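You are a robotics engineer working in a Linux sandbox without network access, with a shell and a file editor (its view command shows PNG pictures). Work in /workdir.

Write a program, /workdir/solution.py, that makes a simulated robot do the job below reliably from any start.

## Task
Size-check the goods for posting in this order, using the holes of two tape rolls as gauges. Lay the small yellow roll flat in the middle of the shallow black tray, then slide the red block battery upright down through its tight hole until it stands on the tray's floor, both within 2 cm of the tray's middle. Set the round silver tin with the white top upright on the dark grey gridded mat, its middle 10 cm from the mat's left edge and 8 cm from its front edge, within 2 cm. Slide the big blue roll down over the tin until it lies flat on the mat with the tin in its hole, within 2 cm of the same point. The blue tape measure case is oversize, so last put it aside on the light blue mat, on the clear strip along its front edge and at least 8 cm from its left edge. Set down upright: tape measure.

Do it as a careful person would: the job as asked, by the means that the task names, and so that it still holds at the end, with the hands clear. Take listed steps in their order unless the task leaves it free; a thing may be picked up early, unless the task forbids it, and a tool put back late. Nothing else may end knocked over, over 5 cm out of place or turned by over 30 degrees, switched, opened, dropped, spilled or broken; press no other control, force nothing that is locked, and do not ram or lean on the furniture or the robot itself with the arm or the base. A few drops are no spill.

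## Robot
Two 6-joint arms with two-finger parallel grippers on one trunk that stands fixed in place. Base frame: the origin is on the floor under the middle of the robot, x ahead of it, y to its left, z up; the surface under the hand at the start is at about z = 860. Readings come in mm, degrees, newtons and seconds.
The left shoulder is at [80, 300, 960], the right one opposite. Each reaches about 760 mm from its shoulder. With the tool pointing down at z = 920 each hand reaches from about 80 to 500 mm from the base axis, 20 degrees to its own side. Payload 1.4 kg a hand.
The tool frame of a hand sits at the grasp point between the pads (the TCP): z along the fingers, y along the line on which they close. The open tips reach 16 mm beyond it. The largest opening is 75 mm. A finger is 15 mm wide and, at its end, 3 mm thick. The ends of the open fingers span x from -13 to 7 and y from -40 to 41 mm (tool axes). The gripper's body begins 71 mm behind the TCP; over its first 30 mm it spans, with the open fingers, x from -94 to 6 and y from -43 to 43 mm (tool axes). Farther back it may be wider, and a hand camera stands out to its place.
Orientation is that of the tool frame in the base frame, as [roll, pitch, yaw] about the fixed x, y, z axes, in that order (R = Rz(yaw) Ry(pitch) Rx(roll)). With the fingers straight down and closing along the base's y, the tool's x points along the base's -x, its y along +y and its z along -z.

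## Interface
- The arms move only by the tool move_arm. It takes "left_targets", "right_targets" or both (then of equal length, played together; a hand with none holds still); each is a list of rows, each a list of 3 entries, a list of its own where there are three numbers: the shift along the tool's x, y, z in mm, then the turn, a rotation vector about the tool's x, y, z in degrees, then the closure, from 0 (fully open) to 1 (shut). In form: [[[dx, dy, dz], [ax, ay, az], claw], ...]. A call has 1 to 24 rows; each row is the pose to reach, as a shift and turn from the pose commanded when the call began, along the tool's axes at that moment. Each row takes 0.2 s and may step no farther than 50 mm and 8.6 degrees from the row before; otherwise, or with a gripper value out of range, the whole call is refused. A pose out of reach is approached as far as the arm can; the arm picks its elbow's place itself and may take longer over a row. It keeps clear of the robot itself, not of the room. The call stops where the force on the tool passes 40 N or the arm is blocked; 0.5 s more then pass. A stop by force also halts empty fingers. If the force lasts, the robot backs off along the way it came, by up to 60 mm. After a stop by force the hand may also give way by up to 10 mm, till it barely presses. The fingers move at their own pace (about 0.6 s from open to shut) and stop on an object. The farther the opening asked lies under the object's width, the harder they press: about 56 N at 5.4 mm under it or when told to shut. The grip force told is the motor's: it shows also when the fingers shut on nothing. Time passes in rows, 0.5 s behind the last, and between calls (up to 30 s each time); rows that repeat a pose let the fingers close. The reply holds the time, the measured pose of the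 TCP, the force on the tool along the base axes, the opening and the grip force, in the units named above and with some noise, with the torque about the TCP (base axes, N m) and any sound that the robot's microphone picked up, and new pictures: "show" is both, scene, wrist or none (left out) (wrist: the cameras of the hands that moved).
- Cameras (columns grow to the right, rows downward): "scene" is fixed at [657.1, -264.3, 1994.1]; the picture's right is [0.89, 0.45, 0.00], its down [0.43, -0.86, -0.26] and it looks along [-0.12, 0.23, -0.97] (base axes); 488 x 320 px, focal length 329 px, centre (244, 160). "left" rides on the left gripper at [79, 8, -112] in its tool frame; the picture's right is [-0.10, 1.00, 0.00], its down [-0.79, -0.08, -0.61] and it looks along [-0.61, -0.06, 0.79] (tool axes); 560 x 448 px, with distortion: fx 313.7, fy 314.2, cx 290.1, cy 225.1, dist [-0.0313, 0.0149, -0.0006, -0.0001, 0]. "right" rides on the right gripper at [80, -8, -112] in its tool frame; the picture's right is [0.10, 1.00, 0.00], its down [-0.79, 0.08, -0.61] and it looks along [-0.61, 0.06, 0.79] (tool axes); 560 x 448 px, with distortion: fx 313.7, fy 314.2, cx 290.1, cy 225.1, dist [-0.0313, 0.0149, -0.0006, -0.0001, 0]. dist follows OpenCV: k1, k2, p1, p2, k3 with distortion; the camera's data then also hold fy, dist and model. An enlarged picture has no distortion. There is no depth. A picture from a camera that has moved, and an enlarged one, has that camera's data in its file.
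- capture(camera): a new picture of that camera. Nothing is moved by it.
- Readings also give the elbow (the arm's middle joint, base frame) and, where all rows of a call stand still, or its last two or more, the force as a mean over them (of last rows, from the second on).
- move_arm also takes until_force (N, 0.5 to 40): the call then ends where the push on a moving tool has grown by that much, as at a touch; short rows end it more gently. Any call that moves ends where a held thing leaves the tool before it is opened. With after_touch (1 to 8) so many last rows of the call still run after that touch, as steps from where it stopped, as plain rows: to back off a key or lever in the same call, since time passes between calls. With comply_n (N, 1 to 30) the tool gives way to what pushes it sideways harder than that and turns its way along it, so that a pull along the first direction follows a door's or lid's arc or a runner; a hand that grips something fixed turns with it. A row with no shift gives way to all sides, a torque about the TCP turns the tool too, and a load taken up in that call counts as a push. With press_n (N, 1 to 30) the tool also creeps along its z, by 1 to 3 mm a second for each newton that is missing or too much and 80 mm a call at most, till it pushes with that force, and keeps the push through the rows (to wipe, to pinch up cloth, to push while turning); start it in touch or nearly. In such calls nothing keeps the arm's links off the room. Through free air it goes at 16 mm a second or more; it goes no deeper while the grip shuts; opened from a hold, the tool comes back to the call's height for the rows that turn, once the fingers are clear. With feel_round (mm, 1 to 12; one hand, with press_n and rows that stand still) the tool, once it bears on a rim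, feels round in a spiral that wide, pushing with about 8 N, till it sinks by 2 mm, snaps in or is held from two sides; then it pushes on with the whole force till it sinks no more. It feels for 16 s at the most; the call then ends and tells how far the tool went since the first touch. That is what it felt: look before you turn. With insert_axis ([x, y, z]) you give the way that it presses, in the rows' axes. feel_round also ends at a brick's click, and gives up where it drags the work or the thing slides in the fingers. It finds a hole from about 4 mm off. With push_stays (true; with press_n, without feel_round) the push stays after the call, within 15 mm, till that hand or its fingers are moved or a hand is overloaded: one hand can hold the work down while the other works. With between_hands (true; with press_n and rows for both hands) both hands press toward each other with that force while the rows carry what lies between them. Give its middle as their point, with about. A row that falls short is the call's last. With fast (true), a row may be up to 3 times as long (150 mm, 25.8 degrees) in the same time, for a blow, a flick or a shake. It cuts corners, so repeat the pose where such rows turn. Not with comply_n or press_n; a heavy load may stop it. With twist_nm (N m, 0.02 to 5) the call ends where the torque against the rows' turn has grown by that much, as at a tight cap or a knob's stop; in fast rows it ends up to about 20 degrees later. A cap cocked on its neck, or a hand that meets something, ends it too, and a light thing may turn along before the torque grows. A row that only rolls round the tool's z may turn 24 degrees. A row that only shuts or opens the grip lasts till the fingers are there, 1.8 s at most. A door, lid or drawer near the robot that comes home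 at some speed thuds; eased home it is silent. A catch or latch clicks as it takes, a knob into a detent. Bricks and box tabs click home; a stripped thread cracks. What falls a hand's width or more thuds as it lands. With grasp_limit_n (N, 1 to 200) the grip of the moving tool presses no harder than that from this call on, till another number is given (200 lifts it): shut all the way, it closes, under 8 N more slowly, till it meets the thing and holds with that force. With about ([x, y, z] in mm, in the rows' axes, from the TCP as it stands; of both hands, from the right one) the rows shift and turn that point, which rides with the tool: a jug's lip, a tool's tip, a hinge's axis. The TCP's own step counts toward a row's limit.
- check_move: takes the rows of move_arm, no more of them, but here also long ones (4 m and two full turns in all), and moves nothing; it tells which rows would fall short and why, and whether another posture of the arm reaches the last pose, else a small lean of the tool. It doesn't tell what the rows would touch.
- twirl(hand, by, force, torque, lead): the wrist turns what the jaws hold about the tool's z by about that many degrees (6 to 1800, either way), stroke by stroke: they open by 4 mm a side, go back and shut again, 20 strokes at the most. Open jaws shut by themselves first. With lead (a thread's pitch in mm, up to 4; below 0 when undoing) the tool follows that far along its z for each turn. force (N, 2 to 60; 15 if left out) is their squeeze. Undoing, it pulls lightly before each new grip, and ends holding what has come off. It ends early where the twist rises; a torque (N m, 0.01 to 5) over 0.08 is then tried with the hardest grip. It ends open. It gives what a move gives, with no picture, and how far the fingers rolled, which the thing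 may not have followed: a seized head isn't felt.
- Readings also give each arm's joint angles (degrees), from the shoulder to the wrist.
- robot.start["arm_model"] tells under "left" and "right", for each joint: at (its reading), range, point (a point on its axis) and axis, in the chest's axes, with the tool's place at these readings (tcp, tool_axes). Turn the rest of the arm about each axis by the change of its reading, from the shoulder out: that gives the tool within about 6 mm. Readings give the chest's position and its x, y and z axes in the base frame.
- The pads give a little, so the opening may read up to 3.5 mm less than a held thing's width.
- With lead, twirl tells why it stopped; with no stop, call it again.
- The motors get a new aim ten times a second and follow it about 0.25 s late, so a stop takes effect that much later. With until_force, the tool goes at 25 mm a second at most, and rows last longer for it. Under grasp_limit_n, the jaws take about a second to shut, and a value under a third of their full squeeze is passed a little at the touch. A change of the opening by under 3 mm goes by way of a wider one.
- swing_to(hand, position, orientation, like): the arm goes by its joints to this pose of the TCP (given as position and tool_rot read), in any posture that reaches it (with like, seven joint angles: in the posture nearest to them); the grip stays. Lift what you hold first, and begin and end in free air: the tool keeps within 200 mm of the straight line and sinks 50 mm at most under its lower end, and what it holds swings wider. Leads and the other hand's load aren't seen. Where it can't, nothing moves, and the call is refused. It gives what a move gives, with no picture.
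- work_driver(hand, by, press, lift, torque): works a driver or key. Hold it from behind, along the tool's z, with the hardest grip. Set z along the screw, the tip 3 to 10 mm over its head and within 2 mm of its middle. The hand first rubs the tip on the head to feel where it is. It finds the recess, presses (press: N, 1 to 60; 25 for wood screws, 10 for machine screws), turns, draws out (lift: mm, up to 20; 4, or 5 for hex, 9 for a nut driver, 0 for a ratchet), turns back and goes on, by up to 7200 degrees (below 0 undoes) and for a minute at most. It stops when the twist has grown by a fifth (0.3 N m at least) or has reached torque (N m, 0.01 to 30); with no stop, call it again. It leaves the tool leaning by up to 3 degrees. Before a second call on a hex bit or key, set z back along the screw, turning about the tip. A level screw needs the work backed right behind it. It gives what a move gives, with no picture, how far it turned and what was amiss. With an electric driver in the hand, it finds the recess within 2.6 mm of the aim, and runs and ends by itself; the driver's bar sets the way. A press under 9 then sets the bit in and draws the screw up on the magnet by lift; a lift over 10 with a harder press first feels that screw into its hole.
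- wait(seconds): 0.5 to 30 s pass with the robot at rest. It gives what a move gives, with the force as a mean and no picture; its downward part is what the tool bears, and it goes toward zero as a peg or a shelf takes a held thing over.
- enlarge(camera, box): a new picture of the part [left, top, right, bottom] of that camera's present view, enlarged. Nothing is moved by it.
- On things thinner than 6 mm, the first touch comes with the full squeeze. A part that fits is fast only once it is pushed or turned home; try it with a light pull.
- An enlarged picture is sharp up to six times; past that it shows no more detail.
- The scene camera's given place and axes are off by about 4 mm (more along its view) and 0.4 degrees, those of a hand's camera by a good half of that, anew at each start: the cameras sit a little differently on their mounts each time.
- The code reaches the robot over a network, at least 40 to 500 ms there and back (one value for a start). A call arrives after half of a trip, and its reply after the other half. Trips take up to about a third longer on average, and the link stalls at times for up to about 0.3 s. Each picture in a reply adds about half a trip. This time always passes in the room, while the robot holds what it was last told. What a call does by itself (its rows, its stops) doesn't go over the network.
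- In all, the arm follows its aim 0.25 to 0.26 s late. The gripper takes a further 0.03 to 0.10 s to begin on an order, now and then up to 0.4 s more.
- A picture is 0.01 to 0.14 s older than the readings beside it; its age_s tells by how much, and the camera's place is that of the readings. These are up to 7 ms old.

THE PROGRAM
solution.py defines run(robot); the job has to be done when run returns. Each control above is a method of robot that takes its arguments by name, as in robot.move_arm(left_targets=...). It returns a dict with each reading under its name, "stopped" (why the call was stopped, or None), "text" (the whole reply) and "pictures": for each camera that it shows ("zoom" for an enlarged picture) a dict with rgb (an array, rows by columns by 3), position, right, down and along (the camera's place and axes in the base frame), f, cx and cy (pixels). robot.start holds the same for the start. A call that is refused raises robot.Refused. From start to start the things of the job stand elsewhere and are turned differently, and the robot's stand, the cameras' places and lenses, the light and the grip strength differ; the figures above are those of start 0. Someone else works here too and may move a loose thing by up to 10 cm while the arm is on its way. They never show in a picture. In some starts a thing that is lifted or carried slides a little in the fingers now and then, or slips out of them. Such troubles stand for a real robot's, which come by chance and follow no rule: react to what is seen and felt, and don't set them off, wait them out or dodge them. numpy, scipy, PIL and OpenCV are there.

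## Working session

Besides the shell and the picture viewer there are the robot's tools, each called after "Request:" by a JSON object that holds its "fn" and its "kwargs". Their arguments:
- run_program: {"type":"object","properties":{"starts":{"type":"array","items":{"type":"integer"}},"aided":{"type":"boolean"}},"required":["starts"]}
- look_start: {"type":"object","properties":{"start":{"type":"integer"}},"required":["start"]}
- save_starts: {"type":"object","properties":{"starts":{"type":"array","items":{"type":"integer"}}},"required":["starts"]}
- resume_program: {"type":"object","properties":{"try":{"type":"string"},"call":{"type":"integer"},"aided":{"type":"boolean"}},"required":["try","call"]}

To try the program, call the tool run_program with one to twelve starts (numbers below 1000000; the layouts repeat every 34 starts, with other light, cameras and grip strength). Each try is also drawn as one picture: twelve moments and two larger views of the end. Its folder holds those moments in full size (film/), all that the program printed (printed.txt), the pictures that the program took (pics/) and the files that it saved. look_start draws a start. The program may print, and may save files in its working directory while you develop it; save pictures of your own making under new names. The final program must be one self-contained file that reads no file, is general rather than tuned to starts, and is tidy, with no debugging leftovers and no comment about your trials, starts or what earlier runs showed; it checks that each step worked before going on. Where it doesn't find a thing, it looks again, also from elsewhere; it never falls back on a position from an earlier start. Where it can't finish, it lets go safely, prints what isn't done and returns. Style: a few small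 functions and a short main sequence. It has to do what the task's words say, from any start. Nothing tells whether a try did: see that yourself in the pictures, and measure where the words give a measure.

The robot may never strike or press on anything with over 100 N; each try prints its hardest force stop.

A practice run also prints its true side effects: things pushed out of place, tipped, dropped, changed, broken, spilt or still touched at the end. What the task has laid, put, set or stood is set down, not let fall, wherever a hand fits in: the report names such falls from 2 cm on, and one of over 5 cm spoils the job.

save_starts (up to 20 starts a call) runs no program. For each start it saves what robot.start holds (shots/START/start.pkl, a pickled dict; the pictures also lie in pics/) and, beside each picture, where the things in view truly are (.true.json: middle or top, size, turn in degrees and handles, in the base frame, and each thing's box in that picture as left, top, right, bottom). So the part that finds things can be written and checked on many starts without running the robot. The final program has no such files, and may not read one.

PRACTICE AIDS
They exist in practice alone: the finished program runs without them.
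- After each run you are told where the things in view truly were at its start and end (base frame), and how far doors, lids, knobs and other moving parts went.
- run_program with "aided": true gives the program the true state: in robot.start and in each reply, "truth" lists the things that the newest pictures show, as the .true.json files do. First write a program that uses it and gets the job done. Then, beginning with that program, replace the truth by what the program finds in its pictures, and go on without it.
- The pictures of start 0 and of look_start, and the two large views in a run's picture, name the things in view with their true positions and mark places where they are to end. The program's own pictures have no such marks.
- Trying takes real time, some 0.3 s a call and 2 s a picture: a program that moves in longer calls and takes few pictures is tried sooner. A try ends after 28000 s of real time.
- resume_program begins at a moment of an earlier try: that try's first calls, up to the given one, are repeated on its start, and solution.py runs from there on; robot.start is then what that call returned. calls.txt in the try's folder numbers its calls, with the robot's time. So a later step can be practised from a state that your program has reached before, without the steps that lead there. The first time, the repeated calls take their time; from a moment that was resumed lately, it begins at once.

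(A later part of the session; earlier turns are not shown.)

```bash
cd /workdir; cat src/b_see.py
```

```text
# ---------------------------------------------------------------- things and their outlines

def colours(rgb):
    """For each kind of surface, how much each pixel of a white-balanced picture looks like it."""
    r, g, b = np.moveaxis(cv2.GaussianBlur(rgb, (0, 0), 0.7) + 4, -1, 0)
    rg, gb, br = (r - g) / (r + g), (g - b) / (g + b), (b - r) / (b + r)

    def over(value, low, high):
        return np.clip((value - low) / (high - low), 0, 1)

    azure = over(0.7 * gb - rg, 0.1, 0.24) * over(b, 60, 110) * over(br, 0, 0.1)
    cool = over(br, -0.24, -0.12)
    return {"red": over((r - g - 0.15 * (g - b)) / (r + 40), 0.2, 0.46),
            "yellow": over(gb - 1.5 * rg, 0.08, 0.3) * over(rg, -0.02, 0.02),
            "blue": over(br, 0.1, 0.28) * (1 - azure),
            "white": cool * over(np.minimum(r, b), 105, 160),
            "dark": np.maximum(over(br, -0.29, -0.19) * over(-g, -135, -100), over(-g, -60, -38)) * (1 - azure),
            "azure": azure,
            "wood": (1 - cool) * over(-gb, -0.45, -0.33) * over(-rg, -0.28, -0.2) * over(rg, 0, 0.04)}


class Thing:
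    """A thing's shape, the height at which it is gripped, and the pose of the middle of its foot as last seen."""

    def __init__(self, name, colour, body, radius, grip=0, wall=np.inf, face=None):
        self.name, self.colour, self.body, self.radius, self.grip, self.wall = name, colour, body, radius, grip, wall
        self.face = body if face is None else face
        self.size = np.ptp(body, axis=0)
        self.is_round = self.size[0] < 2 * radius + 1
        self.symmetry = 90 if self.size[0] < 50 else 180
        self.by_wall = self.size[1] > 70
        self.opening = 46 if self.by_wall else 75
        self.release = wall + 8 if self.by_wall else min(self.size[1] + 22, 75)
        self.mate = None
        self.p, self.R, self.seen = None, np.eye(3), False

    def fills(self, opening):
        """Whether shut jaws stand as wide as they do on this thing."""
        widths = [self.wall] if self.by_wall else self.size[:2] if self.symmetry == 90 else self.size[1:2]
        return any(abs(width - 2 - opening) < 5 for width in widths)

    def points(self):
        return self.body @ self.R.T + self.p

    def distance(self, points):
        local = (points - self.p) @ self.R
        corner = np.abs(local[:, :2]) - self.size[:2] / 2 + self.radius
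        outside = np.hypot(*np.maximum(corner, 0).T) + np.minimum(corner.max(1), 0) - self.radius
        return np.max([outside, -outside - self.wall, local[:, 2] - self.size[2]], axis=0)

    def overlaps(self, other):
        """Whether one of the two things lies on the other."""
        return other.seen and min(self.distance(other.points()).min(), other.distance(self.points()).min()) < -1


def outline(camera, points, p, R):
    """Evenly spread points of a convex shape that lie on its outline, and the outward directions there."""
    pixels = camera.project(points @ R.T + p)
    a = cv2.convexHull(pixels.astype(np.float32), returnPoints=False)[:, 0]
    b = np.roll(a, -1)
    sides = pixels[b] - pixels[a]
    lengths = np.linalg.norm(sides, axis=1) + 1e-9
    ends = np.cumsum(lengths)
    along = (np.arange(120) + 0.5) / 120 * ends[-1]
    i = np.searchsorted(ends, along)
    rest = ((ends[i] - along) / lengths[i])[:, None]
    return points[a[i]] * rest + points[b[i]] * (1 - rest), sides[i, ::-1] * [1, -1] / lengths[i, None]


def edges_near(camera, image, pixels, normals, reach):
    """How far along each normal the colour ends, whether it does, and whether that place is in view."""
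    steps = np.arange(-reach - 3, reach + 4)
    lines = pixels[:, None] + normals[:, None] * steps[:, None]
    free = ndimage.minimum_filter1d(sample(camera.free, lines), 7, axis=1)[:, 3:-3] > 0.99
    drop = ndimage.correlate1d(sample(image, lines), [0.2, 0.35, 0.45, 0, -0.45, -0.35, -0.2], axis=1)[:, 3:-3] * free
    steps = steps[3:-3]
    best = np.argmax(drop * (1 - 0.4 * np.abs(steps) / reach), axis=1)
    peak = drop[np.arange(len(best)), best]
    weights = np.clip(drop - 0.5 * peak[:, None], 0, 1) * (np.abs(steps - steps[best, None]) <= 3) + 1e-9
    return (weights * steps).sum(1) / weights.sum(1), peak > 0.3, free[:, reach]


def fit_outline(camera, image, points, p, R, spread, reaches=(10, 6, 3, 2, 2), axes=np.eye(3)):
    """Moves a shape onto the edges of its colour; spread tells how far it may shift and turn along the axes.

    Returns the pose and the share of the visible outline that lies on such edges.
    """
    scale = camera.f[0] / np.linalg.norm(p - camera.p)
    spread = np.append(spread, 0.4 * max(scale, 1))
    x = np.zeros(7)

    def pose(x):
        return p + axes @ (x * spread)[:3], turn(axes @ (x * spread)[3:6]) @ R

    def project(x, local):
        at, Rx = pose(x)
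        return camera.project(local @ Rx.T + at)

    for reach in reaches:
        local, normals = outline(camera, points, *pose(x))
        pixels = project(x, local)
        off, found, visible = edges_near(camera, image, pixels, normals, int(reach * scale) + 2)
        if (found & visible).sum() < 20:
            return p, R, 0.0
        J = np.column_stack([((project(x + e, local) - pixels) * normals).sum(1) * 100 for e in np.eye(7)[:6] / 100]
                            + [np.full(len(off), spread[6])])
        off, step = off - x[6] * spread[6], np.zeros(7)
        for soft in (reach, reach / 2, reach / 4):
            weights = (found & visible) / (1 + ((off - J @ step) / (soft * scale)) ** 2) ** 2 / 4
            step = np.linalg.solve(J.T * weights @ J + np.eye(7), J.T * weights @ off - x)
        x += step
    miss = np.abs(off - J @ step)[visible] / (0.5 + 0.015 * np.ptp(points, axis=0).max()) / max(scale, 1.5)
    return *pose(x), float(np.sum(found[visible] / (1 + miss ** 4)) / max(visible.sum(), 50))


def blobs(camera, image, thing, level):
    """Places on a level where a patch of the thing's colour and about its size is seen."""
    _, _, stats, middles = cv2.connectedComponentsWithStats(grown((image > 0.5) & camera.free, -1).astype(np.uint8))
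    for area, middle in zip(stats[1:, cv2.CC_STAT_AREA], middles[1:]):
        p = camera.on_level(camera.rays(middle), level + thing.face[:, 2].mean())
        p[2] = level
        if area > 80 and 0.2 < area / (camera.covered(thing.face + p).sum() + 1) < 2.2:
            yield p


def find(camera, thing, bench, within=np.inf):
    """Looks for a standing thing, where it last was and else wherever its colour shows; notes its pose."""
    image = colours(camera.rgb)[thing.colour] * (1 - camera.backdrop)
    for other in bench.things:
        if other.name != thing.name and other.colour == thing.colour and other.seen:
            image[camera.covered(other.points(), 2)] = 0
    spread = [15, 15, 0, 0, 0, 0 if thing.is_round else 20]

    def fitted(p, R):
        for _ in range(2):
            p, R, score = fit_outline(camera, image, thing.face, np.append(p[:2], bench.level_at(p)), R, spread)
        inside = camera.covered(thing.face @ R.T + p) & camera.free
        return score * min(1, image[inside].sum() / (0.4 * inside.sum() + 1)), p, R

    fits = [] if thing.p is None else [fitted(thing.p, turn(bearing(thing.R[:, 0]) * UP))]
    if not fits or fits[0][0] < 0.8:
        fits += [fitted(p, turn(yaw * UP)) for p in blobs(camera, image, thing, BENCH)
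                 if depth(p, bench.blue_mat) < 100 and (thing.p is None or apart(p, thing.p) < within and bench.is_vacant(p, thing))
                 for yaw in ([0] if thing.is_round else range(0, 180, 45))]
    score, p, R = max(fits, key=lambda fit: fit[0], default=(0, None, None))
    trace("find", thing.name, score, p, R, camera, thing)
    if score > 0.5:
        thing.p, thing.R, thing.seen = p, R, True
    return score > 0.5


# ---------------------------------------------------------------- the bench from above

def top_view(robot, box=WORK_AREA):
    """Joins enlarged scene pictures of a part of the bench into a top view with a pixel per mm."""
    scene = Camera(robot.capture(camera="scene")["pictures"]["scene"])
    x, y, z = scene.p
    view = Camera({"rgb": np.zeros((FAR - NEAR, LEFT - RIGHT, 3)), "position": scene.p, "right": [0, -1, 0],
                   "down": [-1, 0, 0], "along": [0, 0, -1], "f": z - BENCH, "cx": LEFT - y, "cy": FAR - x})
    ground = view.on_level(view.rays(view.pixels()), BENCH)
    wanted = scene.project(ground[((ground[..., :2] > box[::2]) & (ground[..., :2] < box[1::2])).all(-1)])
    full = np.array(scene.free.shape[::-1])
    low, high = np.clip(wanted.min(0), 0, full), np.clip(wanted.max(0), 0, full)
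    tile = full * min(scene.f[0] / (z - BENCH) * 0.92, 0.5)
    counts = np.maximum(np.ceil((high - low - 4) / (tile - 4)), 1).astype(int)
    starts = [np.linspace(a, b - t, n) if n > 1 else [(a + b - t) / 2] for a, b, t, n in zip(low, high, tile, counts)]
    corners = [np.clip([u, v], 0, full - tile - 0.01) for u in starts[0] for v in starts[1]]
    cameras = [Camera(robot.enlarge(camera="scene", box=[*c.tolist(), *(c + tile).tolist()])["pictures"]["zoom"])
               for c in corners if ((wanted > c) & (wanted < c + tile)).all(1).any()]
    total = np.zeros(view.free.shape)
    for camera in [scene] + cameras:
        pixels = camera.project(ground)
        border = np.minimum(pixels, np.array(camera.free.shape[::-1]) - 1 - pixels).min(-1)
        weight = np.clip(border, 0, 8) * (1e-4 if camera is scene else 1)
        view.rgb += sample(camera.rgb, pixels) * weight[..., None]
        total += weight
    view.rgb /= np.maximum(total, 1e-9)[..., None]
    view.free = total > 0
    return view


def front_corners(view, mask, level):
    """The front left and front right corners of a mat, and its directions to the back and to the right."""
    solid = grown(grown(grown(mask & view.free, 2), -9), 7)
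    count, labels, stats, _ = cv2.connectedComponentsWithStats(solid.astype(np.uint8))
    if count < 2 or stats[1:, cv2.CC_STAT_AREA].max() < 6000:
        raise Trouble("a mat is not in view")
    mat = labels == 1 + np.argmax(stats[1:, cv2.CC_STAT_AREA])
    columns = np.flatnonzero(mat.any(0))
    front = len(mat) - 0.5 - np.argmax(mat[::-1, columns], axis=0)
    half = len(columns) // 2
    slope = np.median((front[-half:] - front[:half]) / (columns[-half:] - columns[:half]))
    offset = np.median(front - slope * columns)
    rows = np.flatnonzero(mat.any(1))[-30:-12]
    sides = np.argmax(mat[rows], axis=1) - 0.5, mat.shape[1] - 0.5 - np.argmax(mat[rows, ::-1], axis=1)
    ends = [np.median(side + slope * (rows - offset - slope * side)) for side in sides]
    left, right = (view.on_level(view.rays(np.array([u, offset + slope * u])), level) for u in ends)
    across = (right - left) / apart(left, right)
    return left, right, np.cross(UP, across), across


def depth(points, mat):
    """How far behind a mat's front edge each point lies."""
    return (points - mat[0]) @ mat[2]


def surfaces(rgb):
    """Where a top view looks like the bare bench, the grey mat and the blue mat."""
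    kinds = colours(rgb)
    return kinds["wood"] > 0.5, colours(cv2.medianBlur(rgb, 5))["dark"] > 0.5, kinds["azure"] > 0.5


class Bench:
    """The first top view with its mats and clutter, and the things of the job."""

    def __init__(self, robot):
        self.robot, self.doubts = robot, []
        self.tray = Thing("tray", "dark", prism(150, 110, 8, (0, 22)), 8, wall=4)
        self.yellow = Thing("yellow roll", "yellow", prism(62, 62, 31, (0, 19)), 31, grip=15, wall=14)
        self.battery = Thing("battery", "red", prism(26.5, 17.5, 2, (0, 45.5)), 2, grip=36)
        self.tin = Thing("tin", "white", prism(60, 60, 30, (0, 23)), 30, grip=15.5, face=prism(58, 58, 29, (22.3,)))
        self.blue = Thing("blue roll", "blue", prism(112, 112, 56, (0, 25)), 56, grip=22, wall=18)
        self.case = Thing("tape measure", "dark", case_points(), 8, grip=42)
        self.battery.mate, self.blue.mate = self.yellow, self.tin
        self.things = [self.tray, self.yellow, self.battery, self.tin, self.blue, self.case]
        self.view = view = top_view(robot)
        self.ground = ground = view.on_level(view.rays(view.pixels()), BENCH)
        self.gain = (WOOD / np.median(view.rgb[view.free & (np.abs(ground[..., 0] - 460) < 90)], axis=0)).astype(np.float32)
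        view.rgb *= self.gain
        wood, grey, azure = surfaces(view.rgb)
        self.blue_mat = front_corners(view, azure, BLUE_MAT)
        self.grey_mat = front_corners(view, (grey | azure) & (np.abs(depth(ground, self.blue_mat) + 20) < 40), GREY_MAT)
        on_grey, on_blue = (view.covered(np.array([a, b, a + 450 * back, b + 450 * back]))
                            for a, b, back, _ in (self.grey_mat, self.blue_mat))
        self.levels = np.select([on_blue, on_grey], [BLUE_MAT, GREY_MAT], BENCH)
        lines = (depth(ground, self.grey_mat) + 1000).astype(int)
        view.free &= grown((np.bincount(lines.ravel(), ((wood | azure) & view.free).ravel()) > 100)[lines], -4)
        self.hidden, self.clutter = ~view.free, np.zeros_like(view.free)
        self.flat, view.backdrop = grown(self.note_clutter(view.rgb, view.free), -3), self.levels == GREY_MAT
        self.strike_off([thing for thing in self.things if find(view, thing, self)])

    def note_clutter(self, rgb, part):
        """Whatever in a part of a top view looks unlike the surface there is clutter; returns the rest of that part."""
        wood, grey, azure = surfaces(rgb)
        plain = grown(grown(np.select([self.levels == BLUE_MAT, self.levels == GREY_MAT], [azure, grey], wood), 3), -3)
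        self.clutter |= part & ~plain & (depth(self.ground, self.grey_mat) > -100)
        return part & plain

    def is_vacant(self, p, thing):
        return self.clutter[self.view.covered(thing.body + p)].sum() < 0.3 * thing.size[0] * thing.size[1]

    def unchanged(self, view, part):
        """Where in a part of a top view the first view's fine pattern still shows."""
        greys = (cv2.GaussianBlur(np.log(rgb.mean(-1) + 12), (0, 0), 0.8) for rgb in (self.view.rgb, view.rgb))
        old, new = (np.clip(grey - cv2.medianBlur(grey, 5), -0.06, 0.06) for grey in greys)
        share = cv2.GaussianBlur(old * new, (0, 0), 3) / (cv2.GaussianBlur(old * old, (0, 0), 3) + 1e-6)
        return np.clip(1.6 * share - 0.3, 0, 1) * grown(part, 3)

    def hidden_round(self, place, radius):
        """What the scene camera does not see of a place's surroundings."""
        return self.hidden & (np.linalg.norm(self.ground - place, axis=-1) < radius)

    def fill_in(self, camera, part):
        """Adds the clutter that a hand's picture shows in a part of the top view."""
        pixels = camera.project(np.dstack([self.ground[..., :2], self.levels]))
        self.note_clutter(sample(camera.rgb, pixels), part & (sample(camera.free, pixels) > 0.99))
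        self.strike_off([])

    def strike_off(self, things):
        """Takes things out of the first view's clutter, and maps the distances to what is left of it."""
        for thing in things:
            self.flat &= ~self.view.covered(thing.points(), 5)
            self.clutter &= ~self.view.covered(thing.points(), 12)
        clutter, on_blue = grown(grown(self.clutter, -1), 1), self.levels == BLUE_MAT
        self.distances = [(ndimage.distance_transform_edt(~(clutter & part)), top)
                          for part, top in ((on_blue, BLUE_MAT + 55), (~on_blue, BENCH + 20))]

    def cell(self, points):
        """The top view's row and column under each point."""
        rows = np.clip(FAR - points[..., 0], 0, FAR - NEAR - 1).astype(int)
        return rows, np.clip(LEFT - points[..., 1], 0, LEFT - RIGHT - 1).astype(int)

    def level_at(self, p):
        tray = self.tray
        if tray.p is not None and (np.abs((p - tray.p) @ tray.R)[:2] < tray.size[:2] / 2).all():
            return TRAY_FLOOR
        return self.levels[self.cell(p)]

    def room(self, points, ignored):
        """The least distance from some points to the clutter and to all things that are not ignored."""
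        cells = self.cell(points)
        return min([np.maximum(distance[cells], points[:, 2] - top).min() for distance, top in self.distances]
                   + [thing.distance(points).min() for thing in self.things if thing not in ignored and thing.p is not None])

    def survey(self, things, box=WORK_AREA):
        """Looks for things with the scene camera; a thing that is out of its view counts as last seen."""
        view = top_view(self.robot, box)
        view.rgb *= self.gain
        view.free &= ~self.hidden
        view.backdrop = self.unchanged(view, (self.levels == GREY_MAT) | self.clutter)
        for thing in reversed(things):
            if find(view, thing, self, within=300):
                continue
            thing.seen = thing.seen and (self.hidden_round(thing.p, thing.radius).any()
                                         or any(thing.overlaps(other) for other in things if other is not thing))

    def confirm(self, thing, camera=None, within=8):
        """The place at which a hand's picture, or else the scene camera, shows a thing that should not have moved.

        The same doubt is raised only once, as a survey has settled it by the next time.
        """
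        probe, (x, y, _) = copy.copy(thing), thing.p
        if camera is None:
            self.survey([probe], (x - 40, x + 40, y - 40, y + 40))
        if camera and not find(camera, probe, self, within=130) or apart(probe.p, thing.p) > within:
            doubt = np.append(thing.p, probe.p)
            if all(np.abs(doubt - old).max() > 5 for old in self.doubts):
                self.doubts.append(doubt)
                raise Trouble(f"the {thing.name} does not seem to be where it was")
            return thing.p
        return probe.p


# ---------------------------------------------------------------- where a hand's camera truly is

def texture(rgb, mask):
    """The fine pattern of a picture, free of its lighting."""
    grey, mask = np.log(rgb.mean(-1) + 12), mask.astype(np.float32)
    fine, coarse = (cv2.GaussianBlur(grey * mask, (0, 0), s) / (cv2.GaussianBlur(mask, (0, 0), s) + 1e-4) for s in (1.3, 6))
    detail = (fine - coarse) * mask
    return detail / (np.abs(detail) + 0.04)


def expected_picture(camera, bench):
    """The flat parts of the bench as this camera should see them: colours, mask and 3-D points."""
    rays = camera.rays(camera.pixels())
    points = camera.on_level(rays, bench.levels[bench.cell(camera.on_level(rays, GREY_MAT))][..., None])
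    pixels = bench.view.project(points)
    flat = (sample(bench.flat, pixels) > 0.99) & (rays[..., 2] < -0.17 * np.linalg.norm(rays, axis=-1))
    return sample(bench.view.rgb, pixels), flat, points


def match_patches(camera, bench, reach, stride, half=18):
    """Bench points, and the pixels at which the picture shows their surroundings."""
    expected, flat, points = expected_picture(camera, bench)
    wanted, seen = texture(expected, flat), np.pad(texture(camera.rgb, camera.free), reach)
    usable = cv2.blur((flat & camera.free).astype(np.float32), (2 * half + 1,) * 2) > 0.8
    pairs = []
    for v in range(half, flat.shape[0] - half, stride):
        for u in range(half, flat.shape[1] - half, stride):
            if not usable[v, u]:
                continue
            window = seen[v - half:v + half + 1 + 2 * reach, u - half:u + half + 1 + 2 * reach]
            c = cv2.matchTemplate(window, wanted[v - half:v + half + 1, u - half:u + half + 1], cv2.TM_CCOEFF_NORMED)
            _, top, _, (a, b) = cv2.minMaxLoc(c)
            if top > 0.5 and 0 < min(a, b) and max(a, b) < 2 * reach:
                du, dv = ((hi - lo) / 2 / (2 * top - hi - lo + 1e-6) for lo, hi in (c[b, a - 1:a + 2:2], c[b - 1:b + 2:2, a]))
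                pairs.append([*points[v, u], u + a + du - reach, v + b + dv - reach])
    return np.reshape(pairs, (-1, 5))


def locate(camera, bench, spread, reach):
    """The camera moved to where its picture fits the bench, or None."""
    random = np.random.default_rng(0)
    prior = np.diag(1 / np.repeat(spread, 3) ** 2)
    x = np.zeros(6)

    def moved(x):
        return camera.placed(camera.p + x[:3], turn(x[3:]) @ camera.R)

    for reach, stride in ((reach, 20), (8, 14), (4, 14)):
        pairs = match_patches(moved(x), bench, reach, stride)
        if len(pairs) < 12:
            return None

        def misses(x):
            return moved(x).project(pairs[:, :3]) - pairs[:, 3:]

        miss = misses(x)
        J = np.dstack([misses(x + e) - miss for e in np.eye(6) / 10]) * 10
        trios = [random.choice(len(pairs), 3, replace=False) for _ in range(300)]
        guesses = [np.linalg.solve(np.einsum("nai,naj", J[i], J[i]) + prior, -np.einsum("nai,na", J[i], miss[i]) - prior @ x)
                   for i in trios]
        x = x + max(guesses, key=lambda g: np.exp(-((miss + J @ g) ** 2).sum(1) / 12).sum() - (x + g) @ prior @ (x + g) / 4)
        for soft in (3, 3, 2, 2, 1, 1, 1):
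            miss = misses(x)
            weighted = J / (1 + (miss ** 2).sum(1) / soft ** 2)[:, None, None] ** 2
            x = x - np.linalg.solve(np.einsum("nai,naj", weighted, J) + prior, np.einsum("nai,na", weighted, miss) + prior @ x)
    agreeing = (np.linalg.norm(misses(x), axis=1) < 1.5).sum()
    trace("locate", agreeing, len(pairs), x)
    return moved(x) if agreeing >= max(20, 0.35 * len(pairs)) else None
```

```bash
cd /workdir; cat src/c_hand.py
```

```text
# ---------------------------------------------------------------- the arms

class Arm:
    """An arm's joints. Its tool's true pose lies off the read one by a shift and a twist."""

    JOINTS = [0, 1, 3, 4, 5, 6]
    PLAY = np.array([0.2, 0.66, 0.45, 0.38, 0.28, 0.22])
    LEAD = np.array([1.0, 3.0, 2.0, 1.5, 1.5, 2.0])

    def __init__(self, robot, side):
        model, chest = robot.start["arm_model"][side], np.array(robot.start["chest position"])
        self.robot, self.side = robot, side
        self.zero, limits, self.axes, pivots = (np.array(model[key])[self.JOINTS] for key in ("at", "range", "axis", "point"))
        self.low, self.high = limits[:, 0] + [3, 3, 22, 3, 10, 3], limits[:, 1] - [3, 3, 3, 2, 10, 3]
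        self.pivots, self.tcp = chest + pivots, chest + model["tcp"]
        self.tool = Rotation.from_matrix(np.transpose(model["tool_axes"])).as_matrix()
        self.shift, self.twist = np.zeros(3), np.eye(3)
        self.note(robot.start)
        self.sent, self.slack, self.claw = self.q, np.zeros(6), 0.0

    def note(self, reply):
        self.width = reply[f"{self.side}_width"]
        self.read = (np.array(reply[f"{self.side}_position"]),
                     Rotation.from_euler("xyz", reply[f"{self.side}_tool_rot"], degrees=True).as_matrix())
        self.q = self.solve(*self.read, np.array(reply[f"{self.side}_joint angles"])[self.JOINTS], leeway=12)[0]

    def pose(self):
        return self.read[0] + self.shift, self.read[1] @ self.twist

    def forward(self, q):
        """The tool's read pose at these joint angles, and its Jacobian."""
        R, t, pivots, axes = np.eye(3), np.zeros(3), [], []
        for pivot, axis, angle in zip(self.pivots, self.axes, q - self.zero):
            pivots.append(R @ pivot + t)
            axes.append(R @ axis)
            R = R @ turn(axis * angle)
            t = pivots[-1] - R @ pivot
        p = R @ self.tcp + t
        return p, R @ self.tool, np.hstack([np.cross(axes, p - pivots), 50 * np.array(axes)]).T

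    def solve(self, p, R, q, leeway=0):
        """The joint angles nearest to a read pose, and by how much they miss it; out of reach, the tool leans."""
        for _ in range(25):
            at, axes, J = self.forward(q)
            miss = np.append(p - at, 50 * np.radians(turn_of(R @ axes.T)))
            bounds = np.radians([np.clip(self.low - leeway - q, -25, 24), np.clip(self.high + leeway - q, -24, 25)])
            step = np.degrees(lsq_linear(np.vstack([J, 4 * np.eye(6)]), np.pad(miss, (0, 6)), bounds, "bvls").x)
            q = q + step
            if np.abs(step).max() < 0.01:
                break
        return q, np.linalg.norm(miss)

    def joints_for(self, p, R, q):
        return self.solve(p - self.shift, R @ self.twist.T, q)

    def send(self, commands, **options):
        """Plays commanded joint angles as rows."""
        p0, R0, _ = self.forward(self.sent)
        rows = [[((p - p0) @ R0).tolist(), turn_of(R0.T @ R).tolist(), self.claw] for p, R, _ in map(self.forward, commands)]
        try:
            reply = self.robot.move_arm(**{f"{self.side}_targets": rows}, **options)
        except self.robot.Refused as refusal:
            raise Trouble(f"a move of the {self.side} arm was refused: {refusal}")
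        self.note(reply)
        self.sent = commands[-1]
        if reply["stopped"]:
            self.sent, self.slack = self.q, np.zeros(6)
            raise Trouble(f"the {self.side} arm was stopped: {reply['stopped']}")
        return reply

    def sag(self):
        return np.clip(self.sent - self.q - self.slack, -4, 4)

    def follow(self, poses):
        """Moves through true poses, leading each joint by its sag and by its play in the way that it turns."""
        q, sag, commands = self.q, self.sag(), [self.sent]
        for pose in poses:
            last, q = q, self.joints_for(*pose, q)[0]
            self.slack = np.clip(self.slack + self.LEAD * (q - last), -self.PLAY, self.PLAY)
            (p0, R0, _), (p1, R1, _) = self.forward(commands[-1]), self.forward(q + sag + self.slack)
            rows = max(np.linalg.norm(p1 - p0) / 40, np.linalg.norm(turn_of(R0.T @ R1)) / 7)
            commands += list(np.linspace(commands[-1], q + sag + self.slack, int(rows) + 2)[1:])
        commands += commands[-1:] * (len(commands) > 3)
        for i in range(1, len(commands), 24):
            self.send(commands[i:i + 24])
        self.slack = np.clip(self.slack + q - self.q, -self.PLAY, self.PLAY)
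        trace("follow", self, poses[-1])

    def arc(self, start, end, step=24, bulge=0):
        """Poses between two poses, swinging round the shoulder and bulging away from it on the way."""
        def polar(p, R):
            way = bearing(p - self.pivots[0])
            heading, tilt = angles_of(R)
            lean = turn_of(aim(heading, tilt).T @ R)
            return np.array([apart(p, self.pivots[0]), way, p[2], wrap(heading - way), tilt, *lean])

        a, b = polar(*start), polar(*end)
        length = np.linalg.norm(end[0] - start[0]) + 2 * abs(bulge)
        path = np.linspace(a, b, int(max(length / step, np.abs(b - a)[[1, 3, 4]].max() / min(4.5, step / 3))) + 2)
        path[:, 0] += bulge * np.sin(np.linspace(0, np.pi, len(path)))
        return [(turn(way * UP)[:, 0] * radius + [*self.pivots[0][:2], z], aim(way + heading, tilt) @ turn(lean))
                for radius, way, z, heading, tilt, *lean in path[1:]]

    def move(self, p, R, step=24):
        self.follow(self.arc(self.pose(), (p, R), step))

    def is_over(self, p, R, within):
        at, axes = self.pose()
        return apart(at, p) < within and np.linalg.norm(turn_of(axes.T @ R)) < max(1.2, within / 2)

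    def settle(self, p, R, within):
        """Corrects the pose till it is so near to the wanted one."""
        stuck = 0
        for _ in range(6):
            before = self.pose()[0]
            if self.is_over(p, R, within) and abs(before[2] - p[2]) < within + 1:
                return
            self.move(p, R, 10)
            miss, went = (np.linalg.norm(self.pose()[0] - at) for at in (p, before))
            stuck = stuck + 1 if miss > max(8, 3 * went) else 0
            if stuck == 2:
                raise Trouble(f"the {self.side} hand is held up")

    def lower(self, p, R, within):
        """Goes down in short steps, so near over a pose, till the load bears; returns the height over that pose."""
        sag, heights = self.sag(), [1e3] * 5 + [self.pose()[0][2] - p[2]]
        while heights[-1] > -15 and len(heights) < 50 and np.ptp(heights[-3 if heights[-1] < 2 else -6:]) > 2.5:
            at, axes = self.pose() if self.is_over(p, R, within) else (p, R)
            self.follow([(np.append(at[:2], p[2] + heights[-1] - 3), axes)])
            heights.append(self.pose()[0][2] - p[2])
        self.slack = np.zeros(6)
        self.send(np.linspace(self.sent, self.q + sag, 4)[1:])
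        trace("down", self, heights[-1], len(heights) - 6)
        return heights[-1]

    def rise(self, by):
        p, R = self.pose()
        self.move(p + by * UP, R, 10)

    def jaws(self, opening):
        self.claw = float(np.clip(1 - opening / 75, 0, 1))
        self.send([self.sent] * 4)


class Hand(Arm):
    """An arm with its camera and its load. A hold is the pose of a thing in the tool frame."""

    def __init__(self, robot, side):
        super().__init__(robot, side)
        self.bench = self.load = self.hold = None
        self.fixed, self.gain = False, np.ones(3, np.float32)
        self.mount = self.mount_error(Camera(robot.start["pictures"][side]))

    def mount_error(self, camera):
        """How far the camera sits from its given place, in the tool frame, going by where it sees the fingertips."""
        (p, R), errors = self.read, []
        for side in (1, -1):
            tip = p + R @ [5.2, side * (self.width / 2 + 1.9), 16]
            u, v = camera.project(tip).astype(int) - 22
            window = camera.rgb[v:v + 45, u:u + 45, 0]
            rows, columns = np.nonzero(window < (np.median(window[:8]) + window.min()) / 2 + 1)
            ray = camera.rays(np.array([u + columns[rows < rows.min() + 4].mean(), v + rows.min() - 0.5]))
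            errors.append((tip - camera.p - ray * ((tip - camera.p) @ ray) / (ray @ ray)) @ R)
        return np.mean(errors, axis=0) * (np.abs(errors).max() < 7)

    def mounted(self, shot):
        """A picture of the hand's camera at the tool's true pose, with the fingers masked."""
        camera, (p, R) = Camera(shot), self.pose()
        to_true = R @ self.read[1].T
        camera = camera.placed(p + to_true @ (camera.p - self.read[0]) + R @ self.mount, to_true @ camera.R)
        for side in (1, -1):
            camera.free &= ~camera.covered(finger_points(self.width, side) @ R.T + p, camera.f[0] / 35)
        camera.free[max(0, int(camera.centre[1] + camera.f[1] / 3)):] = False
        return camera

    def look(self):
        """A picture from the hand. Matching it to the bench tells the tool's true pose."""
        shot = self.send([self.sent] * 2, show="wrist")["pictures"][self.side]
        camera, (p, R) = self.mounted(shot), self.pose()
        if self.load:
            camera.free &= ~camera.covered(self.load_points(p, R), 12)
        fix = self.fixed and locate(camera, self.bench, (4, 1.5), 26) or locate(camera, self.bench, (10, 3), 48)
        if fix:
            change = fix.R @ camera.R.T
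            self.shift = fix.p + change @ (p - camera.p) - self.read[0]
            self.twist = turn(turn_of(self.read[1].T @ change @ R))
            camera, self.fixed = fix, True
        expected, flat, _ = expected_picture(camera, self.bench)
        flat &= camera.free
        if flat.sum() > 500:
            self.gain = np.median(expected[flat] / (camera.rgb[flat] + 1), axis=0)
        camera = self.mounted(shot)
        camera.rgb *= self.gain
        trace("look", self, camera, fix)
        return camera

    def load_points(self, p, R):
        return (self.load.body @ self.hold[1].T + self.hold[0]) @ R.T + p

    def unload(self):
        """Notes that the load has left the hand here."""
        if self.load:
            p, R = self.pose()
            foot = p + R @ self.hold[0]
            self.load.p = np.append(foot[:2], self.bench.level_at(foot))
            self.load.R, self.load = turn(bearing((R @ self.hold[1])[:, 0]) * UP), None

    def room(self, p, R):
        """The least distance between the hand or its load and anything on the bench."""
        points = hand_points(self.width) @ R.T + p
        return self.bench.room(np.vstack([points, self.load_points(p, R)]) if self.load else points, [self.load])

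    def travel(self, p, R):
        """Goes to a pose by the lowest and straightest way that clears everything."""
        start, step, wide = self.pose(), *((12, 8) if self.load else (24, 24))
        ends = [(start[0], max(self.room(*start) - 1, 4)), (p, self.room(p, R) - 2)]

        def is_clear(at, axes):
            return self.room(at, axes) > min([wide] + [margin for end, margin in ends if apart(at, end) < 45])

        bulges = (0, -40, 40, -80, 80, -120) if self.load else (0,)
        ways = [(z, bulge) for z in np.arange(min(start[0][2], p[2]), 1060, 4) for bulge in bulges]
        for z, bulge in sorted(ways, key=lambda way: way[0] + abs(way[1]) / 5):
            a, b = (np.append(at[:2], max(z, at[2])) for at in (start[0], p))
            path = self.arc((a, start[1]), (b, R), 12, bulge)
            if all(is_clear(*pose) for pose in path):
                if not bulge or all(at[0] > 370 and self.strain(at, axes) < 30 for at, axes in path[1:-4:3]):
                    break
        trace("travel", self, bulge, a, b)
        if a[2] > start[0][2]:
            self.settle(a, start[1], 4)
        down = self.arc((b, R), (p, R), step) if b[2] > p[2] else []
        self.follow(self.arc(self.pose(), (b, R), step, bulge) + down)

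    def park(self):
        """Swings the arm out to its side, clear of the scene camera's view."""
        sign = 1 if self.side == "left" else -1
        if self.pose()[0][0] > 250:
            (self.travel if self.bench else self.move)(np.array([400, sign * 300, 1000]), aim(0, 10))
            self.move(np.array([150, sign * 600, 1000]), aim(sign * 72, 10), 32)

    def strain(self, p, R):
        """How awkward a pose is for the arm; infinite out of reach."""
        straight = np.array([bearing(p - self.pivots[0]), 50, 70, 30, 90, 0])
        q, miss = self.joints_for(p, R, straight)
        tight = np.maximum(np.maximum(self.low + [10, 10, 36, 10, 25, 10] - q, q - self.high + [10, 10, 10, 6, 25, 10]), 0)
        return np.inf if miss > 12 else tight ** 2 @ [0.2, 0.2, 0.1, 0.2, 0.2, 0.2] + 0.05 * abs(q[5]) + 30 * miss
```

```bash
cd /workdir; cat src/d_job.py
```

```text
# ---------------------------------------------------------------- choosing a grip

def tool_pose(hold, foot, heading):
    """The tool's pose that has a held thing standing upright at a place."""
    level = hold[1].T
    R = turn((heading - angles_of(level)[0]) * UP) @ level
    return foot - R @ hold[0], R


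def planned_holds(thing):
    """Holds with level jaws: across the thing, or on either wall of a roll that is too wide for them."""
    sides = np.array([1, -1]) * (thing.radius - thing.wall / 2) if thing.by_wall else [0]
    return [(8 * UP - np.array([0, side, thing.grip]) @ aim(0, tilt), aim(0, tilt).T)
            for tilt in range(10, 61 if thing.grip > 30 else 56, 5) for side in sides]


def best_spot(hand, thing, hold, spots, placing):
    """Of several (cost, foot, heading), the one that is easiest to reach with room to spare: cost and tool pose."""
    best = (np.inf, None, None)
    points, load = hand_points(thing.release if placing else thing.opening), thing.body @ hold[1].T + hold[0]
    for cost, foot, heading in sorted(spots, key=lambda spot: spot[0]):
        p, R = tool_pose(hold, foot, heading)
        room = hand.bench.room(points @ R.T + p, [thing, placing and thing.mate])
        if placing:
            room = min(room, 3 * hand.bench.room(load @ R.T + p, [thing, thing.mate]) + 6)
        cost += max(15 - room, 0) ** 2
        if room > 2 and cost < best[0]:
            cost += max(hand.strain(p, R), hand.strain(p + (33 if thing.mate else 20) * UP, R))
            best = min(best, (cost, p, R), key=lambda choice: choice[0])
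    return best


def any_heading(hand, foot):
    way = bearing(foot - hand.pivots[0])
    return [(abs(off) / 10, foot, way + off) for off in range(-105, 106, 15)]


def free_spots(hand, thing):
    """Places on the bare bench near a thing's last one."""
    feet = [thing.p + [x, y, 0] for x in range(0, -241, -40) for y in range(-80, 81, 40)]
    return [(apart(foot, thing.p) / 5, np.append(foot[:2], BENCH), bearing(foot - hand.pivots[0]))
            for foot in feet if foot[0] > 400 and hand.bench.level_at(foot + [thing.size[0] / 2, 0, 0]) == BENCH]


def plan_grip(hands, thing, spots):
    """The hand, hold and heading that suit both the thing's place and one of the spots, or None."""
    plans = []
    for hand in hands:
        starts = any_heading(hand, thing.p)
        if not thing.is_round:
            starts = [(0, thing.p, bearing(thing.R[:, 0]) + off) for off in range(0, 360, thing.symmetry)]
        for hold in planned_holds(thing):
            cost, _, R = best_spot(hand, thing, hold, starts, placing=False)
            if cost < np.inf:
                heading, tilt = angles_of(R)
                cost += best_spot(hand, thing, hold, spots(hand), placing=True)[0] + 0.02 * (tilt - 20) ** 2
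                plans.append((cost, hand, hold, heading))
    trace("plan", thing.name, [(float(c.round()), k.side[0], round(angles_of(h[1].T)[1]), round(a)) for c, k, h, a in sorted(plans, key=lambda plan: plan[0])[:3]])
    cost, *plan = min(plans, key=lambda plan: plan[0], default=[np.inf])
    return plan if cost < np.inf else None


# ---------------------------------------------------------------- picking up and setting down

def pick_up(hand, thing, hold, heading):
    hand.jaws(thing.opening)
    above = (thing.size[2] - thing.grip + 20) * UP
    p, R = tool_pose(hold, thing.p, heading)
    hand.travel(p + above + 20 * UP - 10 * turn(heading * UP)[:, 0], aim(heading, min(angles_of(R)[1], 35)))
    hand.bench.confirm(thing, hand.look())
    hand.settle(p + above, R, 3)
    hand.bench.confirm(thing, hand.look(), within=12)
    hand.settle(p + above - 4 * UP, R, 2)
    hand.settle(p, R, 2)
    hand.jaws(0)
    if not thing.fills(hand.width):
        raise Trouble(f"the {thing.name} was missed")
    hand.load, hand.hold, thing.seen = thing, hold, False
    camera = hand.look()
    p, R = hand.pose()
    foot, quarters = (thing.p - p) @ R, round((bearing(thing.R[:, 0]) - heading) / 90)
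    hand.hold = np.array([foot[0], hold[0][1], foot[2]]), aim(0, angles_of(R)[1]).T @ turn(90 * quarters * UP)
    if thing.mate:
        check_hold(hand, camera, thing.p[2])
    trace("hold", hand)
    hand.settle(p + 20 * UP, R, 4)


def check_hold(hand, camera, level=None):
    """Measures how the load sits in the fingers: how far it has slid down, or where it bears on a known level."""
    thing, (p, R) = hand.load, hand.pose()
    foot, axes = p + R @ hand.hold[0], R @ hand.hold[1]
    spread = [1.5, 0.7, 5, 1, 3, 0] if thing.by_wall else [0.2, 0.5, 5, 0, 0, 0]
    if level is not None:
        foot, spread[:3] = camera.on_level(foot - camera.p, level), (4, 2, 0)
    if not thing.by_wall:
        camera.free &= ~camera.covered(hand.load_points(p, R)[thing.body[:, 2] > 0], 12)
    image, ahead = colours(camera.rgb)[thing.colour], turn(angles_of(R)[0] * UP)
    foot, axes, score = fit_outline(camera, image, thing.face, foot, axes, spread, axes=ahead)
    trace("fit", thing.name, camera, thing.face, foot, axes, score)
    if score > 0.7:
        hand.hold = (foot - p) @ R, R.T @ axes


def let_go(hand):
    thing, (p, R) = hand.load, hand.pose()
    hand.unload()
    hand.jaws(thing.release)
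    hand.move(p + (thing.size[2] - thing.grip + 35) * UP, R, 8)


def line_up(hand, heading, gap, within, nudge):
    """Looks at the load and its mate and brings the load over it; returns the tool's pose with the load home."""
    thing, mate, camera = hand.load, hand.load.mate, hand.look()
    check_hold(hand, camera)
    if not thing.by_wall:
        camera.free &= ~camera.covered(hand.load_points(*hand.pose()), 4)
        mate.p = hand.bench.confirm(mate, camera)
    finger_room = -3 * np.sign(hand.hold[0][1]) * thing.by_wall
    p, R = tool_pose(hand.hold, mate.p + turn(heading * UP) @ [nudge, finger_room, 0], heading)
    hand.settle(p + (mate.size[2] + gap) * UP, R, within)
    return p, R


def fit_on_mate(hand, heading):
    """Slides the battery into its roll, or the roll over its tin; after a touch of the rim it lifts and looks again."""
    thing, mate = hand.load, hand.load.mate
    for attempt, nudge in enumerate((0, 0, 0, 3, -3)):
        for gap, within in ((9, 3), (7, 2.5)) if thing.by_wall else ((6, 1.5), (3.5, 0.8)):
            p, R = line_up(hand, heading, gap, within, nudge)
        height = hand.lower(p, R, within)
        if height < 7:
            return
        if attempt and not thing.by_wall:
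            check_hold(hand, hand.look(), mate.p[2] + mate.size[2])
        hand.settle(hand.pose()[0] + (12 if height > mate.size[2] - 4 else 28) * UP, R, 4)
    raise Trouble(f"the {thing.name} does not go down")


def stand(hand, p, R):
    """Lowers the load onto a flat place. If it has slid and bears too soon to get there, it is lifted a little first."""
    for _ in range(3):
        hand.look()
        height = hand.lower(p, R, 4)
        if apart(hand.pose()[0], p) < 6:
            return
        hand.settle(p + (height + 15) * UP, R, 4)
    raise Trouble(f"the {hand.load.name} does not get to its place")


def set_down(hand, spots, guide=None):
    """Carries the load to the best of some spots, which may lie in or round a guide, and lets go once it bears."""
    thing = hand.load
    _, p, R = best_spot(hand, thing, hand.hold, spots, placing=True)
    if p is None:
        raise Trouble(f"the place of the {thing.name} is out of reach")
    hand.travel(p + (guide.size[2] + 11 if guide else 18) * UP, R)
    if guide and guide is not hand.bench.yellow:
        hand.bench.confirm(guide)
    if guide and thing.mate:
        fit_on_mate(hand, angles_of(R)[0])
        guide.seen = False
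    else:
        stand(hand, p, R)
    let_go(hand)


def clear_hand(hand):
    """Empties and parks a hand after a trouble. A load goes onto the bare bench, or else down where it is."""
    for attempt in range(5):
        try:
            hand.send([hand.sent] * 4)
            if hand.load and hand.width > 8 and attempt < 3:
                set_down(hand, free_spots(hand, hand.load))
            elif hand.load and hand.width > 8:
                hand.lower(hand.pose()[0] - 80 * UP, hand.pose()[1], 6)
                let_go(hand)
            else:
                hand.unload()
                if hand.width > 8:
                    hand.jaws(hand.width + 15)
                hand.rise(45)
            return hand.park()
        except Trouble as trouble:
            print(trouble)


def picture_of(hands, place):
    """A picture of a place on the bench from the nearer hand."""
    hand = min(hands, key=lambda hand: apart(hand.pivots[0], place))
    way, reach = bearing(place - hand.pivots[0]), np.clip(apart(place, hand.pivots[0]) - 130, 320, 460)
    hand.travel(np.append(hand.pivots[0][:2], 990) + reach * turn(way * UP)[:, 0], aim(way, 20))
    camera = hand.look()
    hand.park()
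    return camera


def search(hands, things):
    """Looks for lost things with the hands' cameras: where they last were, then all along the bench."""
    bench = hands[0].bench
    places = [thing.p for thing in things if thing.p is not None and not thing.seen]
    for place in places + [np.array([500, y, BENCH]) for y in (-450, -100, 100, 450)]:
        if not all(thing.seen for thing in things):
            camera = picture_of(hands, place)
            bench.strike_off([thing for thing in bench.things if not thing.seen and find(camera, thing, bench)])


# ---------------------------------------------------------------- the job

class Step:
    """A thing to be put on one of some spots, and the test of its being there."""

    def __init__(self, thing, spots, is_there, guide=None):
        self.thing, self.spots, self.is_there, self.guide, self.tries = thing, spots, is_there, guide, 9
        self.needs = [thing, guide] if guide else [thing]

    def done(self):
        return all(thing.seen for thing in self.needs) and self.is_there(self.thing.p)

    def attempt(self, hands):
        """Moves the thing once: to its place, or first onto the bare bench if it lies askew or no grip suits both places."""
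        ways = [(self.spots, self.guide), (lambda hand: free_spots(hand, self.thing), None)]
        for spots, guide in ways[1:] if self.guide and self.thing.overlaps(self.guide) else ways:
            plan = plan_grip(hands, self.thing, spots)
            if plan:
                pick_up(plan[0], self.thing, *plan[1:])
                set_down(plan[0], spots(plan[0]), guide)
                return plan[0].park()
        self.tries = 0


def job_steps(bench):
    tray, yellow, battery, tin, blue, case = bench.things
    corner, _, back, across = bench.grey_mat
    point = corner + 100 * across + 80 * back
    left, right, back, across = bench.blue_mat
    trace("point", point, right)
    strip = [(2 * off + (70 - margin) / 5, right - margin * across + (27 + off / 12) * back, bearing(-across) - off)
             for off in range(0, 41, 5) for margin in (39, 45, 55, 70)]

    def on_strip(p):
        return 14 < (p - right) @ back < 46 and (p - left) @ across > 115 and (right - p) @ across > 25

    return [Step(yellow, lambda hand: any_heading(hand, np.append(tray.p[:2], TRAY_FLOOR)), lambda p: apart(p, tray.p) < 12, tray),
            Step(battery, lambda hand: any_heading(hand, yellow.p), lambda p: apart(p, yellow.p) < 8, yellow),
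            Step(tin, lambda hand: any_heading(hand, point), lambda p: apart(p, point) < 11),
            Step(blue, lambda hand: any_heading(hand, tin.p), lambda p: apart(p, tin.p) < 11 and apart(p, point) < 16, tin),
            Step(case, lambda hand: strip, on_strip)]


def work_on(step, hands):
    """Finds what a step needs and has a go at it; then looks at the whole bench again."""
    bench = hands[0].bench
    step.tries -= 1
    try:
        search(hands, step.needs)
        if step.done():
            return
        if all(thing.seen for thing in step.needs):
            step.attempt(hands)
        else:
            step.tries -= 3
    except Trouble as trouble:
        print(trouble)
        for hand in hands:
            if hand.pose()[0][0] > 250:
                clear_hand(hand)
    bench.survey(bench.things)


def map_bench(robot, hands):
    """Parks the hands and maps the bench; a hand looks at the tape measure's place if the scene camera cannot."""
    for _ in range(3):
        try:
            for hand in hands:
                hand.park()
            hands[0].bench = hands[1].bench = bench = Bench(robot)
            unseen = bench.hidden_round(bench.blue_mat[1], 150)
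            if unseen.any():
                bench.fill_in(picture_of(hands, bench.blue_mat[1]), unseen)
                trace("fill", bench)
            return bench
        except Trouble as trouble:
            print(trouble)


def run(robot):
    hands = [Hand(robot, "left"), Hand(robot, "right")]
    bench = map_bench(robot, hands)
    if bench is None:
        return print("nothing is done: the bench could not be mapped")
    steps = job_steps(bench)
    while open_steps := [step for step in steps if step.tries > 0 and not step.done()]:
        work_on(open_steps[0], hands)
    undone = [step.thing.name for step in steps if not step.done()]
    print("not in place: " + ", ".join(undone) if undone else "all things are in place")
```

```bash
cd /workdir; cat mk.sh; ./mk.sh final; wc -l solution.py; grep -n "trace" solution.py; python3 -c "import ast;ast.parse(open('solution.py').read())"; cat tr.sh; cat dev.py; cat off.py; cat ed.py
```

```text
#!/bin/bash
cd /workdir
python3 - "$1" <<'P'
import sys,re
s="\n\n".join(open(f"src/{n}.py").read().strip("\n")+"\n" for n in("a_geom","b_see","c_hand","d_job"))
if sys.argv[1]=="dev": s+=open("dev.py").read()
else: s=re.sub(r"(?m)^ *trace\(.*\n","",s)
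open("solution.py","w").write(s)
P
python3 -m py_compile solution.py && wc -l solution.py
if [ -n "$2" ]; then cat drop.py >> solution.py; echo "DROPS = $2" >> solution.py; fi
1072 solution.py
1072 solution.py
#!/bin/bash
# tr.sh run lo hi [pattern-to-drop]
awk -v a=$2 -v b=$3 '$1>=a && $1<=b' runs/$1/trace.txt | grep -v "${4:-locate}" | cut -c1-170


# ================================================================ development recorder
import pickle, time, traceback
np.set_printoptions(suppress=True, precision=1, linewidth=170)
LOG, TXT, STATE = [], [], {"n": 0, "truth": {}, "k": 0}
NAMES = {"yellow roll": "insulating tape", "battery": "block battery", "tin": "alcohol pad tin", "blue roll": "masking tape",
         "tape measure": "tape measure", "tray": "antistatic tray"}


def say(*a):
    TXT.append("%4d " % STATE["n"] + " ".join(str(x) for x in a))


def true_foot(name):
    t = STATE["truth"].get(NAMES[name])
    return None if t is None else (np.array([*t["centre"][:2], t["foot_top_z"][0]]), t["yaw"], t["tilt"])


def draw(camera, shapes, tag):
    im = np.clip(camera.rgb, 0, 255).astype(np.uint8)[:, :, ::-1].copy()
    im[~camera.free] = im[~camera.free] // 2 + np.uint8([60, 0, 60])
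    U = None
    for pts, p, R in shapes:
        U = camera.project(outline(camera, pts, p, R)[0] @ R.T + p)
        for u in U[::2]:
            cv2.circle(im, tuple(np.round(np.clip(u, -999, 9999) * 16).astype(int).tolist()), 12, (0, 255, 0), -1, cv2.LINE_AA, 4)
    if im.shape[1] > 1000 and U is not None:
        c = np.clip(U.mean(0), [140, 112], [im.shape[1] - 140, im.shape[0] - 112]).astype(int)
        im = cv2.resize(im[c[1] - 112:c[1] + 112, c[0] - 140:c[0] + 140], None, fx=2, fy=2)
    cv2.putText(im, "%d %s" % (STATE["n"], tag), (5, im.shape[0] - 10), 0, 0.7, (255, 255, 255), 2)
    STATE["k"] += 1
    cv2.imwrite("d%03d_%03d.jpg" % (STATE["n"], STATE["k"]), im)


def trace(kind, *a):
    if kind == "find":
        name, score, p, R, camera, thing = a
        t = true_foot(name)
        if camera.free.shape[1] > 1000 and thing.p is not None and p is not None and apart(p, thing.p) < 1 and score > 0.6:
            return
        say("find", name, "%.2f" % score, p, None if R is None else round(bearing(R[:, 0])),
            *(() if t is None or p is None else ("map-true", p - t[0], "yaw", t[1], "tilt", t[2])))
        draw(camera, [] if p is None else [(thing.face, p, R)], "%s %.2f" % (name, score))
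    elif kind == "locate":
        say("  locate", a[0], "/", a[1], a[2])
    elif kind == "follow":
        h, (p, R) = a
        P, Q = h.pose()
        say("    at", P, np.array(angles_of(Q)), "err", P - p, turn_of(Q @ R.T), "F", STATE["reply"][h.side + "_contact_force"], "w", h.width, "J3 %.0f" % h.q[2])
    elif kind == "look":
        h, camera, fix = a
        say("look", h.side, "fix" if fix else "NOFIX", "shift", h.shift, "twist", turn_of(h.twist))
        LOG.append(("look", STATE["n"], dict(side=h.side, pose=h.pose(), cam=(camera.p, camera.R), hold=h.hold, load=h.load and h.load.name, width=h.width, fix=bool(fix), truth=dict(STATE["truth"]))))
        if h.load:
            p, R = h.pose()
            t = true_foot(h.load.name)
            foot = p + R @ h.hold[0]
            say("  load foot", foot, *(() if t is None else ("map-true", foot - t[0], "tilt", t[2])))
            draw(camera, [(h.load.face, foot, R @ h.hold[1])], "held")
    elif kind == "hold":
        say("hold", a[0].hold[0], "up", a[0].hold[1][:, 2] * 57.3, "width", a[0].width)
    elif kind == "travel":
        h, margin, A, B = a
        if h.load:
            say("travel bulge %.0f" % margin, "foot height %.0f" % (max(A[2], B[2]) + (h.pose()[1] @ h.hold[0])[2] - 860))
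    elif kind == "down":
        say("down", *["%.1f" % x for x in a[1:]])
    elif kind == "fill":
        b = a[0]
        im = np.clip(b.view.rgb, 0, 255).astype(np.uint8)[:, :, ::-1].copy()
        im[b.hidden] //= 2
        im[b.clutter] = im[b.clutter] // 2 + np.uint8([0, 0, 100])
        cv2.imwrite("fill.jpg", im[:400, 400:1000])
    elif kind == "point":
        say("point", a[0], "blue", a[1])
    elif kind == "fit":
        name, camera, pts, p, R, score = a
        t = true_foot(name)
        say("fit", name, "%.2f" % score, p, "lean", R[:2, 2] * 57.3, *(() if t is None else ("map-true", p - t[0], "tilt", t[2])))
        draw(camera, [(pts, p, R)], "fit %s %.2f" % (name, score))
    else:
        say(kind, *a)


class Recorder:
    def __init__(self, robot):
        self.robot, self.start, self.Refused = robot, robot.start, robot.Refused
        self.keep("start", {}, robot.start)

    def keep(self, name, kw, r):
        for t in r.get("truth") or []:
            if "centre" in t:
                STATE["truth"][t["name"]] = t
        if "clock" in r:
            STATE["reply"] = r
        if r.get("stopped") or "sound" in r["text"] or "hear" in r["text"]:
            say("STOP", r.get("stopped"), "|", [l for l in r["text"].split("\n") if not l.startswith(("left", "right", "chest"))])
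        LOG.append((name, STATE["n"], kw, r))

    def __getattr__(self, name):
        def call(**kw):
            STATE["n"] += 1
            r = getattr(self.robot, name)(**kw)
            self.keep(name, kw, r)
            return r
        return call


_run, _print = run, print


def print(*a):
    say("PRINT", *a)
    _print(STATE["n"], *a)


def run(robot):
    t0 = time.process_time()
    try:
        _run(Recorder(robot))
    except Exception:
        print(traceback.format_exc()[-900:])
    _print("calls", STATE["n"], "clock", STATE["reply"]["clock"], "cpu %.0f" % (time.process_time() - t0))
    open("trace.txt", "w").write("\n".join(TXT) + "\n")
    pickle.dump(LOG, open("log.pkl", "wb"))
"""offline harness: rebuild Bench and hands from a run's log"""
import pickle,glob,numpy as np,sys,types
def module(quiet=True):
    m=types.ModuleType('S'); m.trace=lambda *a:None
    exec(compile("\n\n".join(open(f"src/{n}.py").read() for n in("a_geom","b_see","c_hand","d_job")),'S','exec'),m.__dict__)
    return m
def log(run): return pickle.load(open(glob.glob(f'runs/{run}*/log.pkl')[0],'rb'))
class Replay:
    def __init__(s,L,k=0):
        s.start=L[0][3]; s.L=[e for e in L if e[0] in('capture','enlarge')]; s.i=k
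    def nxt(s,**kw):
        s.i+=1; return s.L[s.i-1][3]
    capture=enlarge=nxt
def setup(S,run):
    L=log(run); r=Replay(L); b=S.Bench(r); H=[S.Hand(r,'left'),S.Hand(r,'right')]
    for h in H: h.bench=b
    return L,b,H
np.set_printoptions(suppress=True,precision=1,linewidth=170)

def view_at(S,L,b,n):
    """the survey whose capture is the last at or before call n"""
    E=[e for e in L if e[0] in('capture','enlarge')]; k=max(i for i,e in enumerate(E) if e[0]=='capture' and e[1]<=n)
    v=S.top_view(Replay(L,k)); v.rgb*=b.gain
    T={}
    for e in E[k:k+14]:
        if e[0]=='capture' and e is not E[k]: break
        T.update({t['name']:t for t in e[3].get('truth') or [] if 'centre' in t})
    return v,T
def sub(f,a,b):
    f='src/'+f+'.py' if '.' not in f else f
    s=open(f).read(); assert s.count(a)>=1,(f,a); open(f,'w').write(s.replace(a,b))
def between(f,a,b,new):
    f='src/'+f+'.py' if '.' not in f else f
    s=open(f).read(); i=s.index(a); j=s.index(b,i) if b else len(s); open(f,'w').write(s[:i]+new+s[j:])
```

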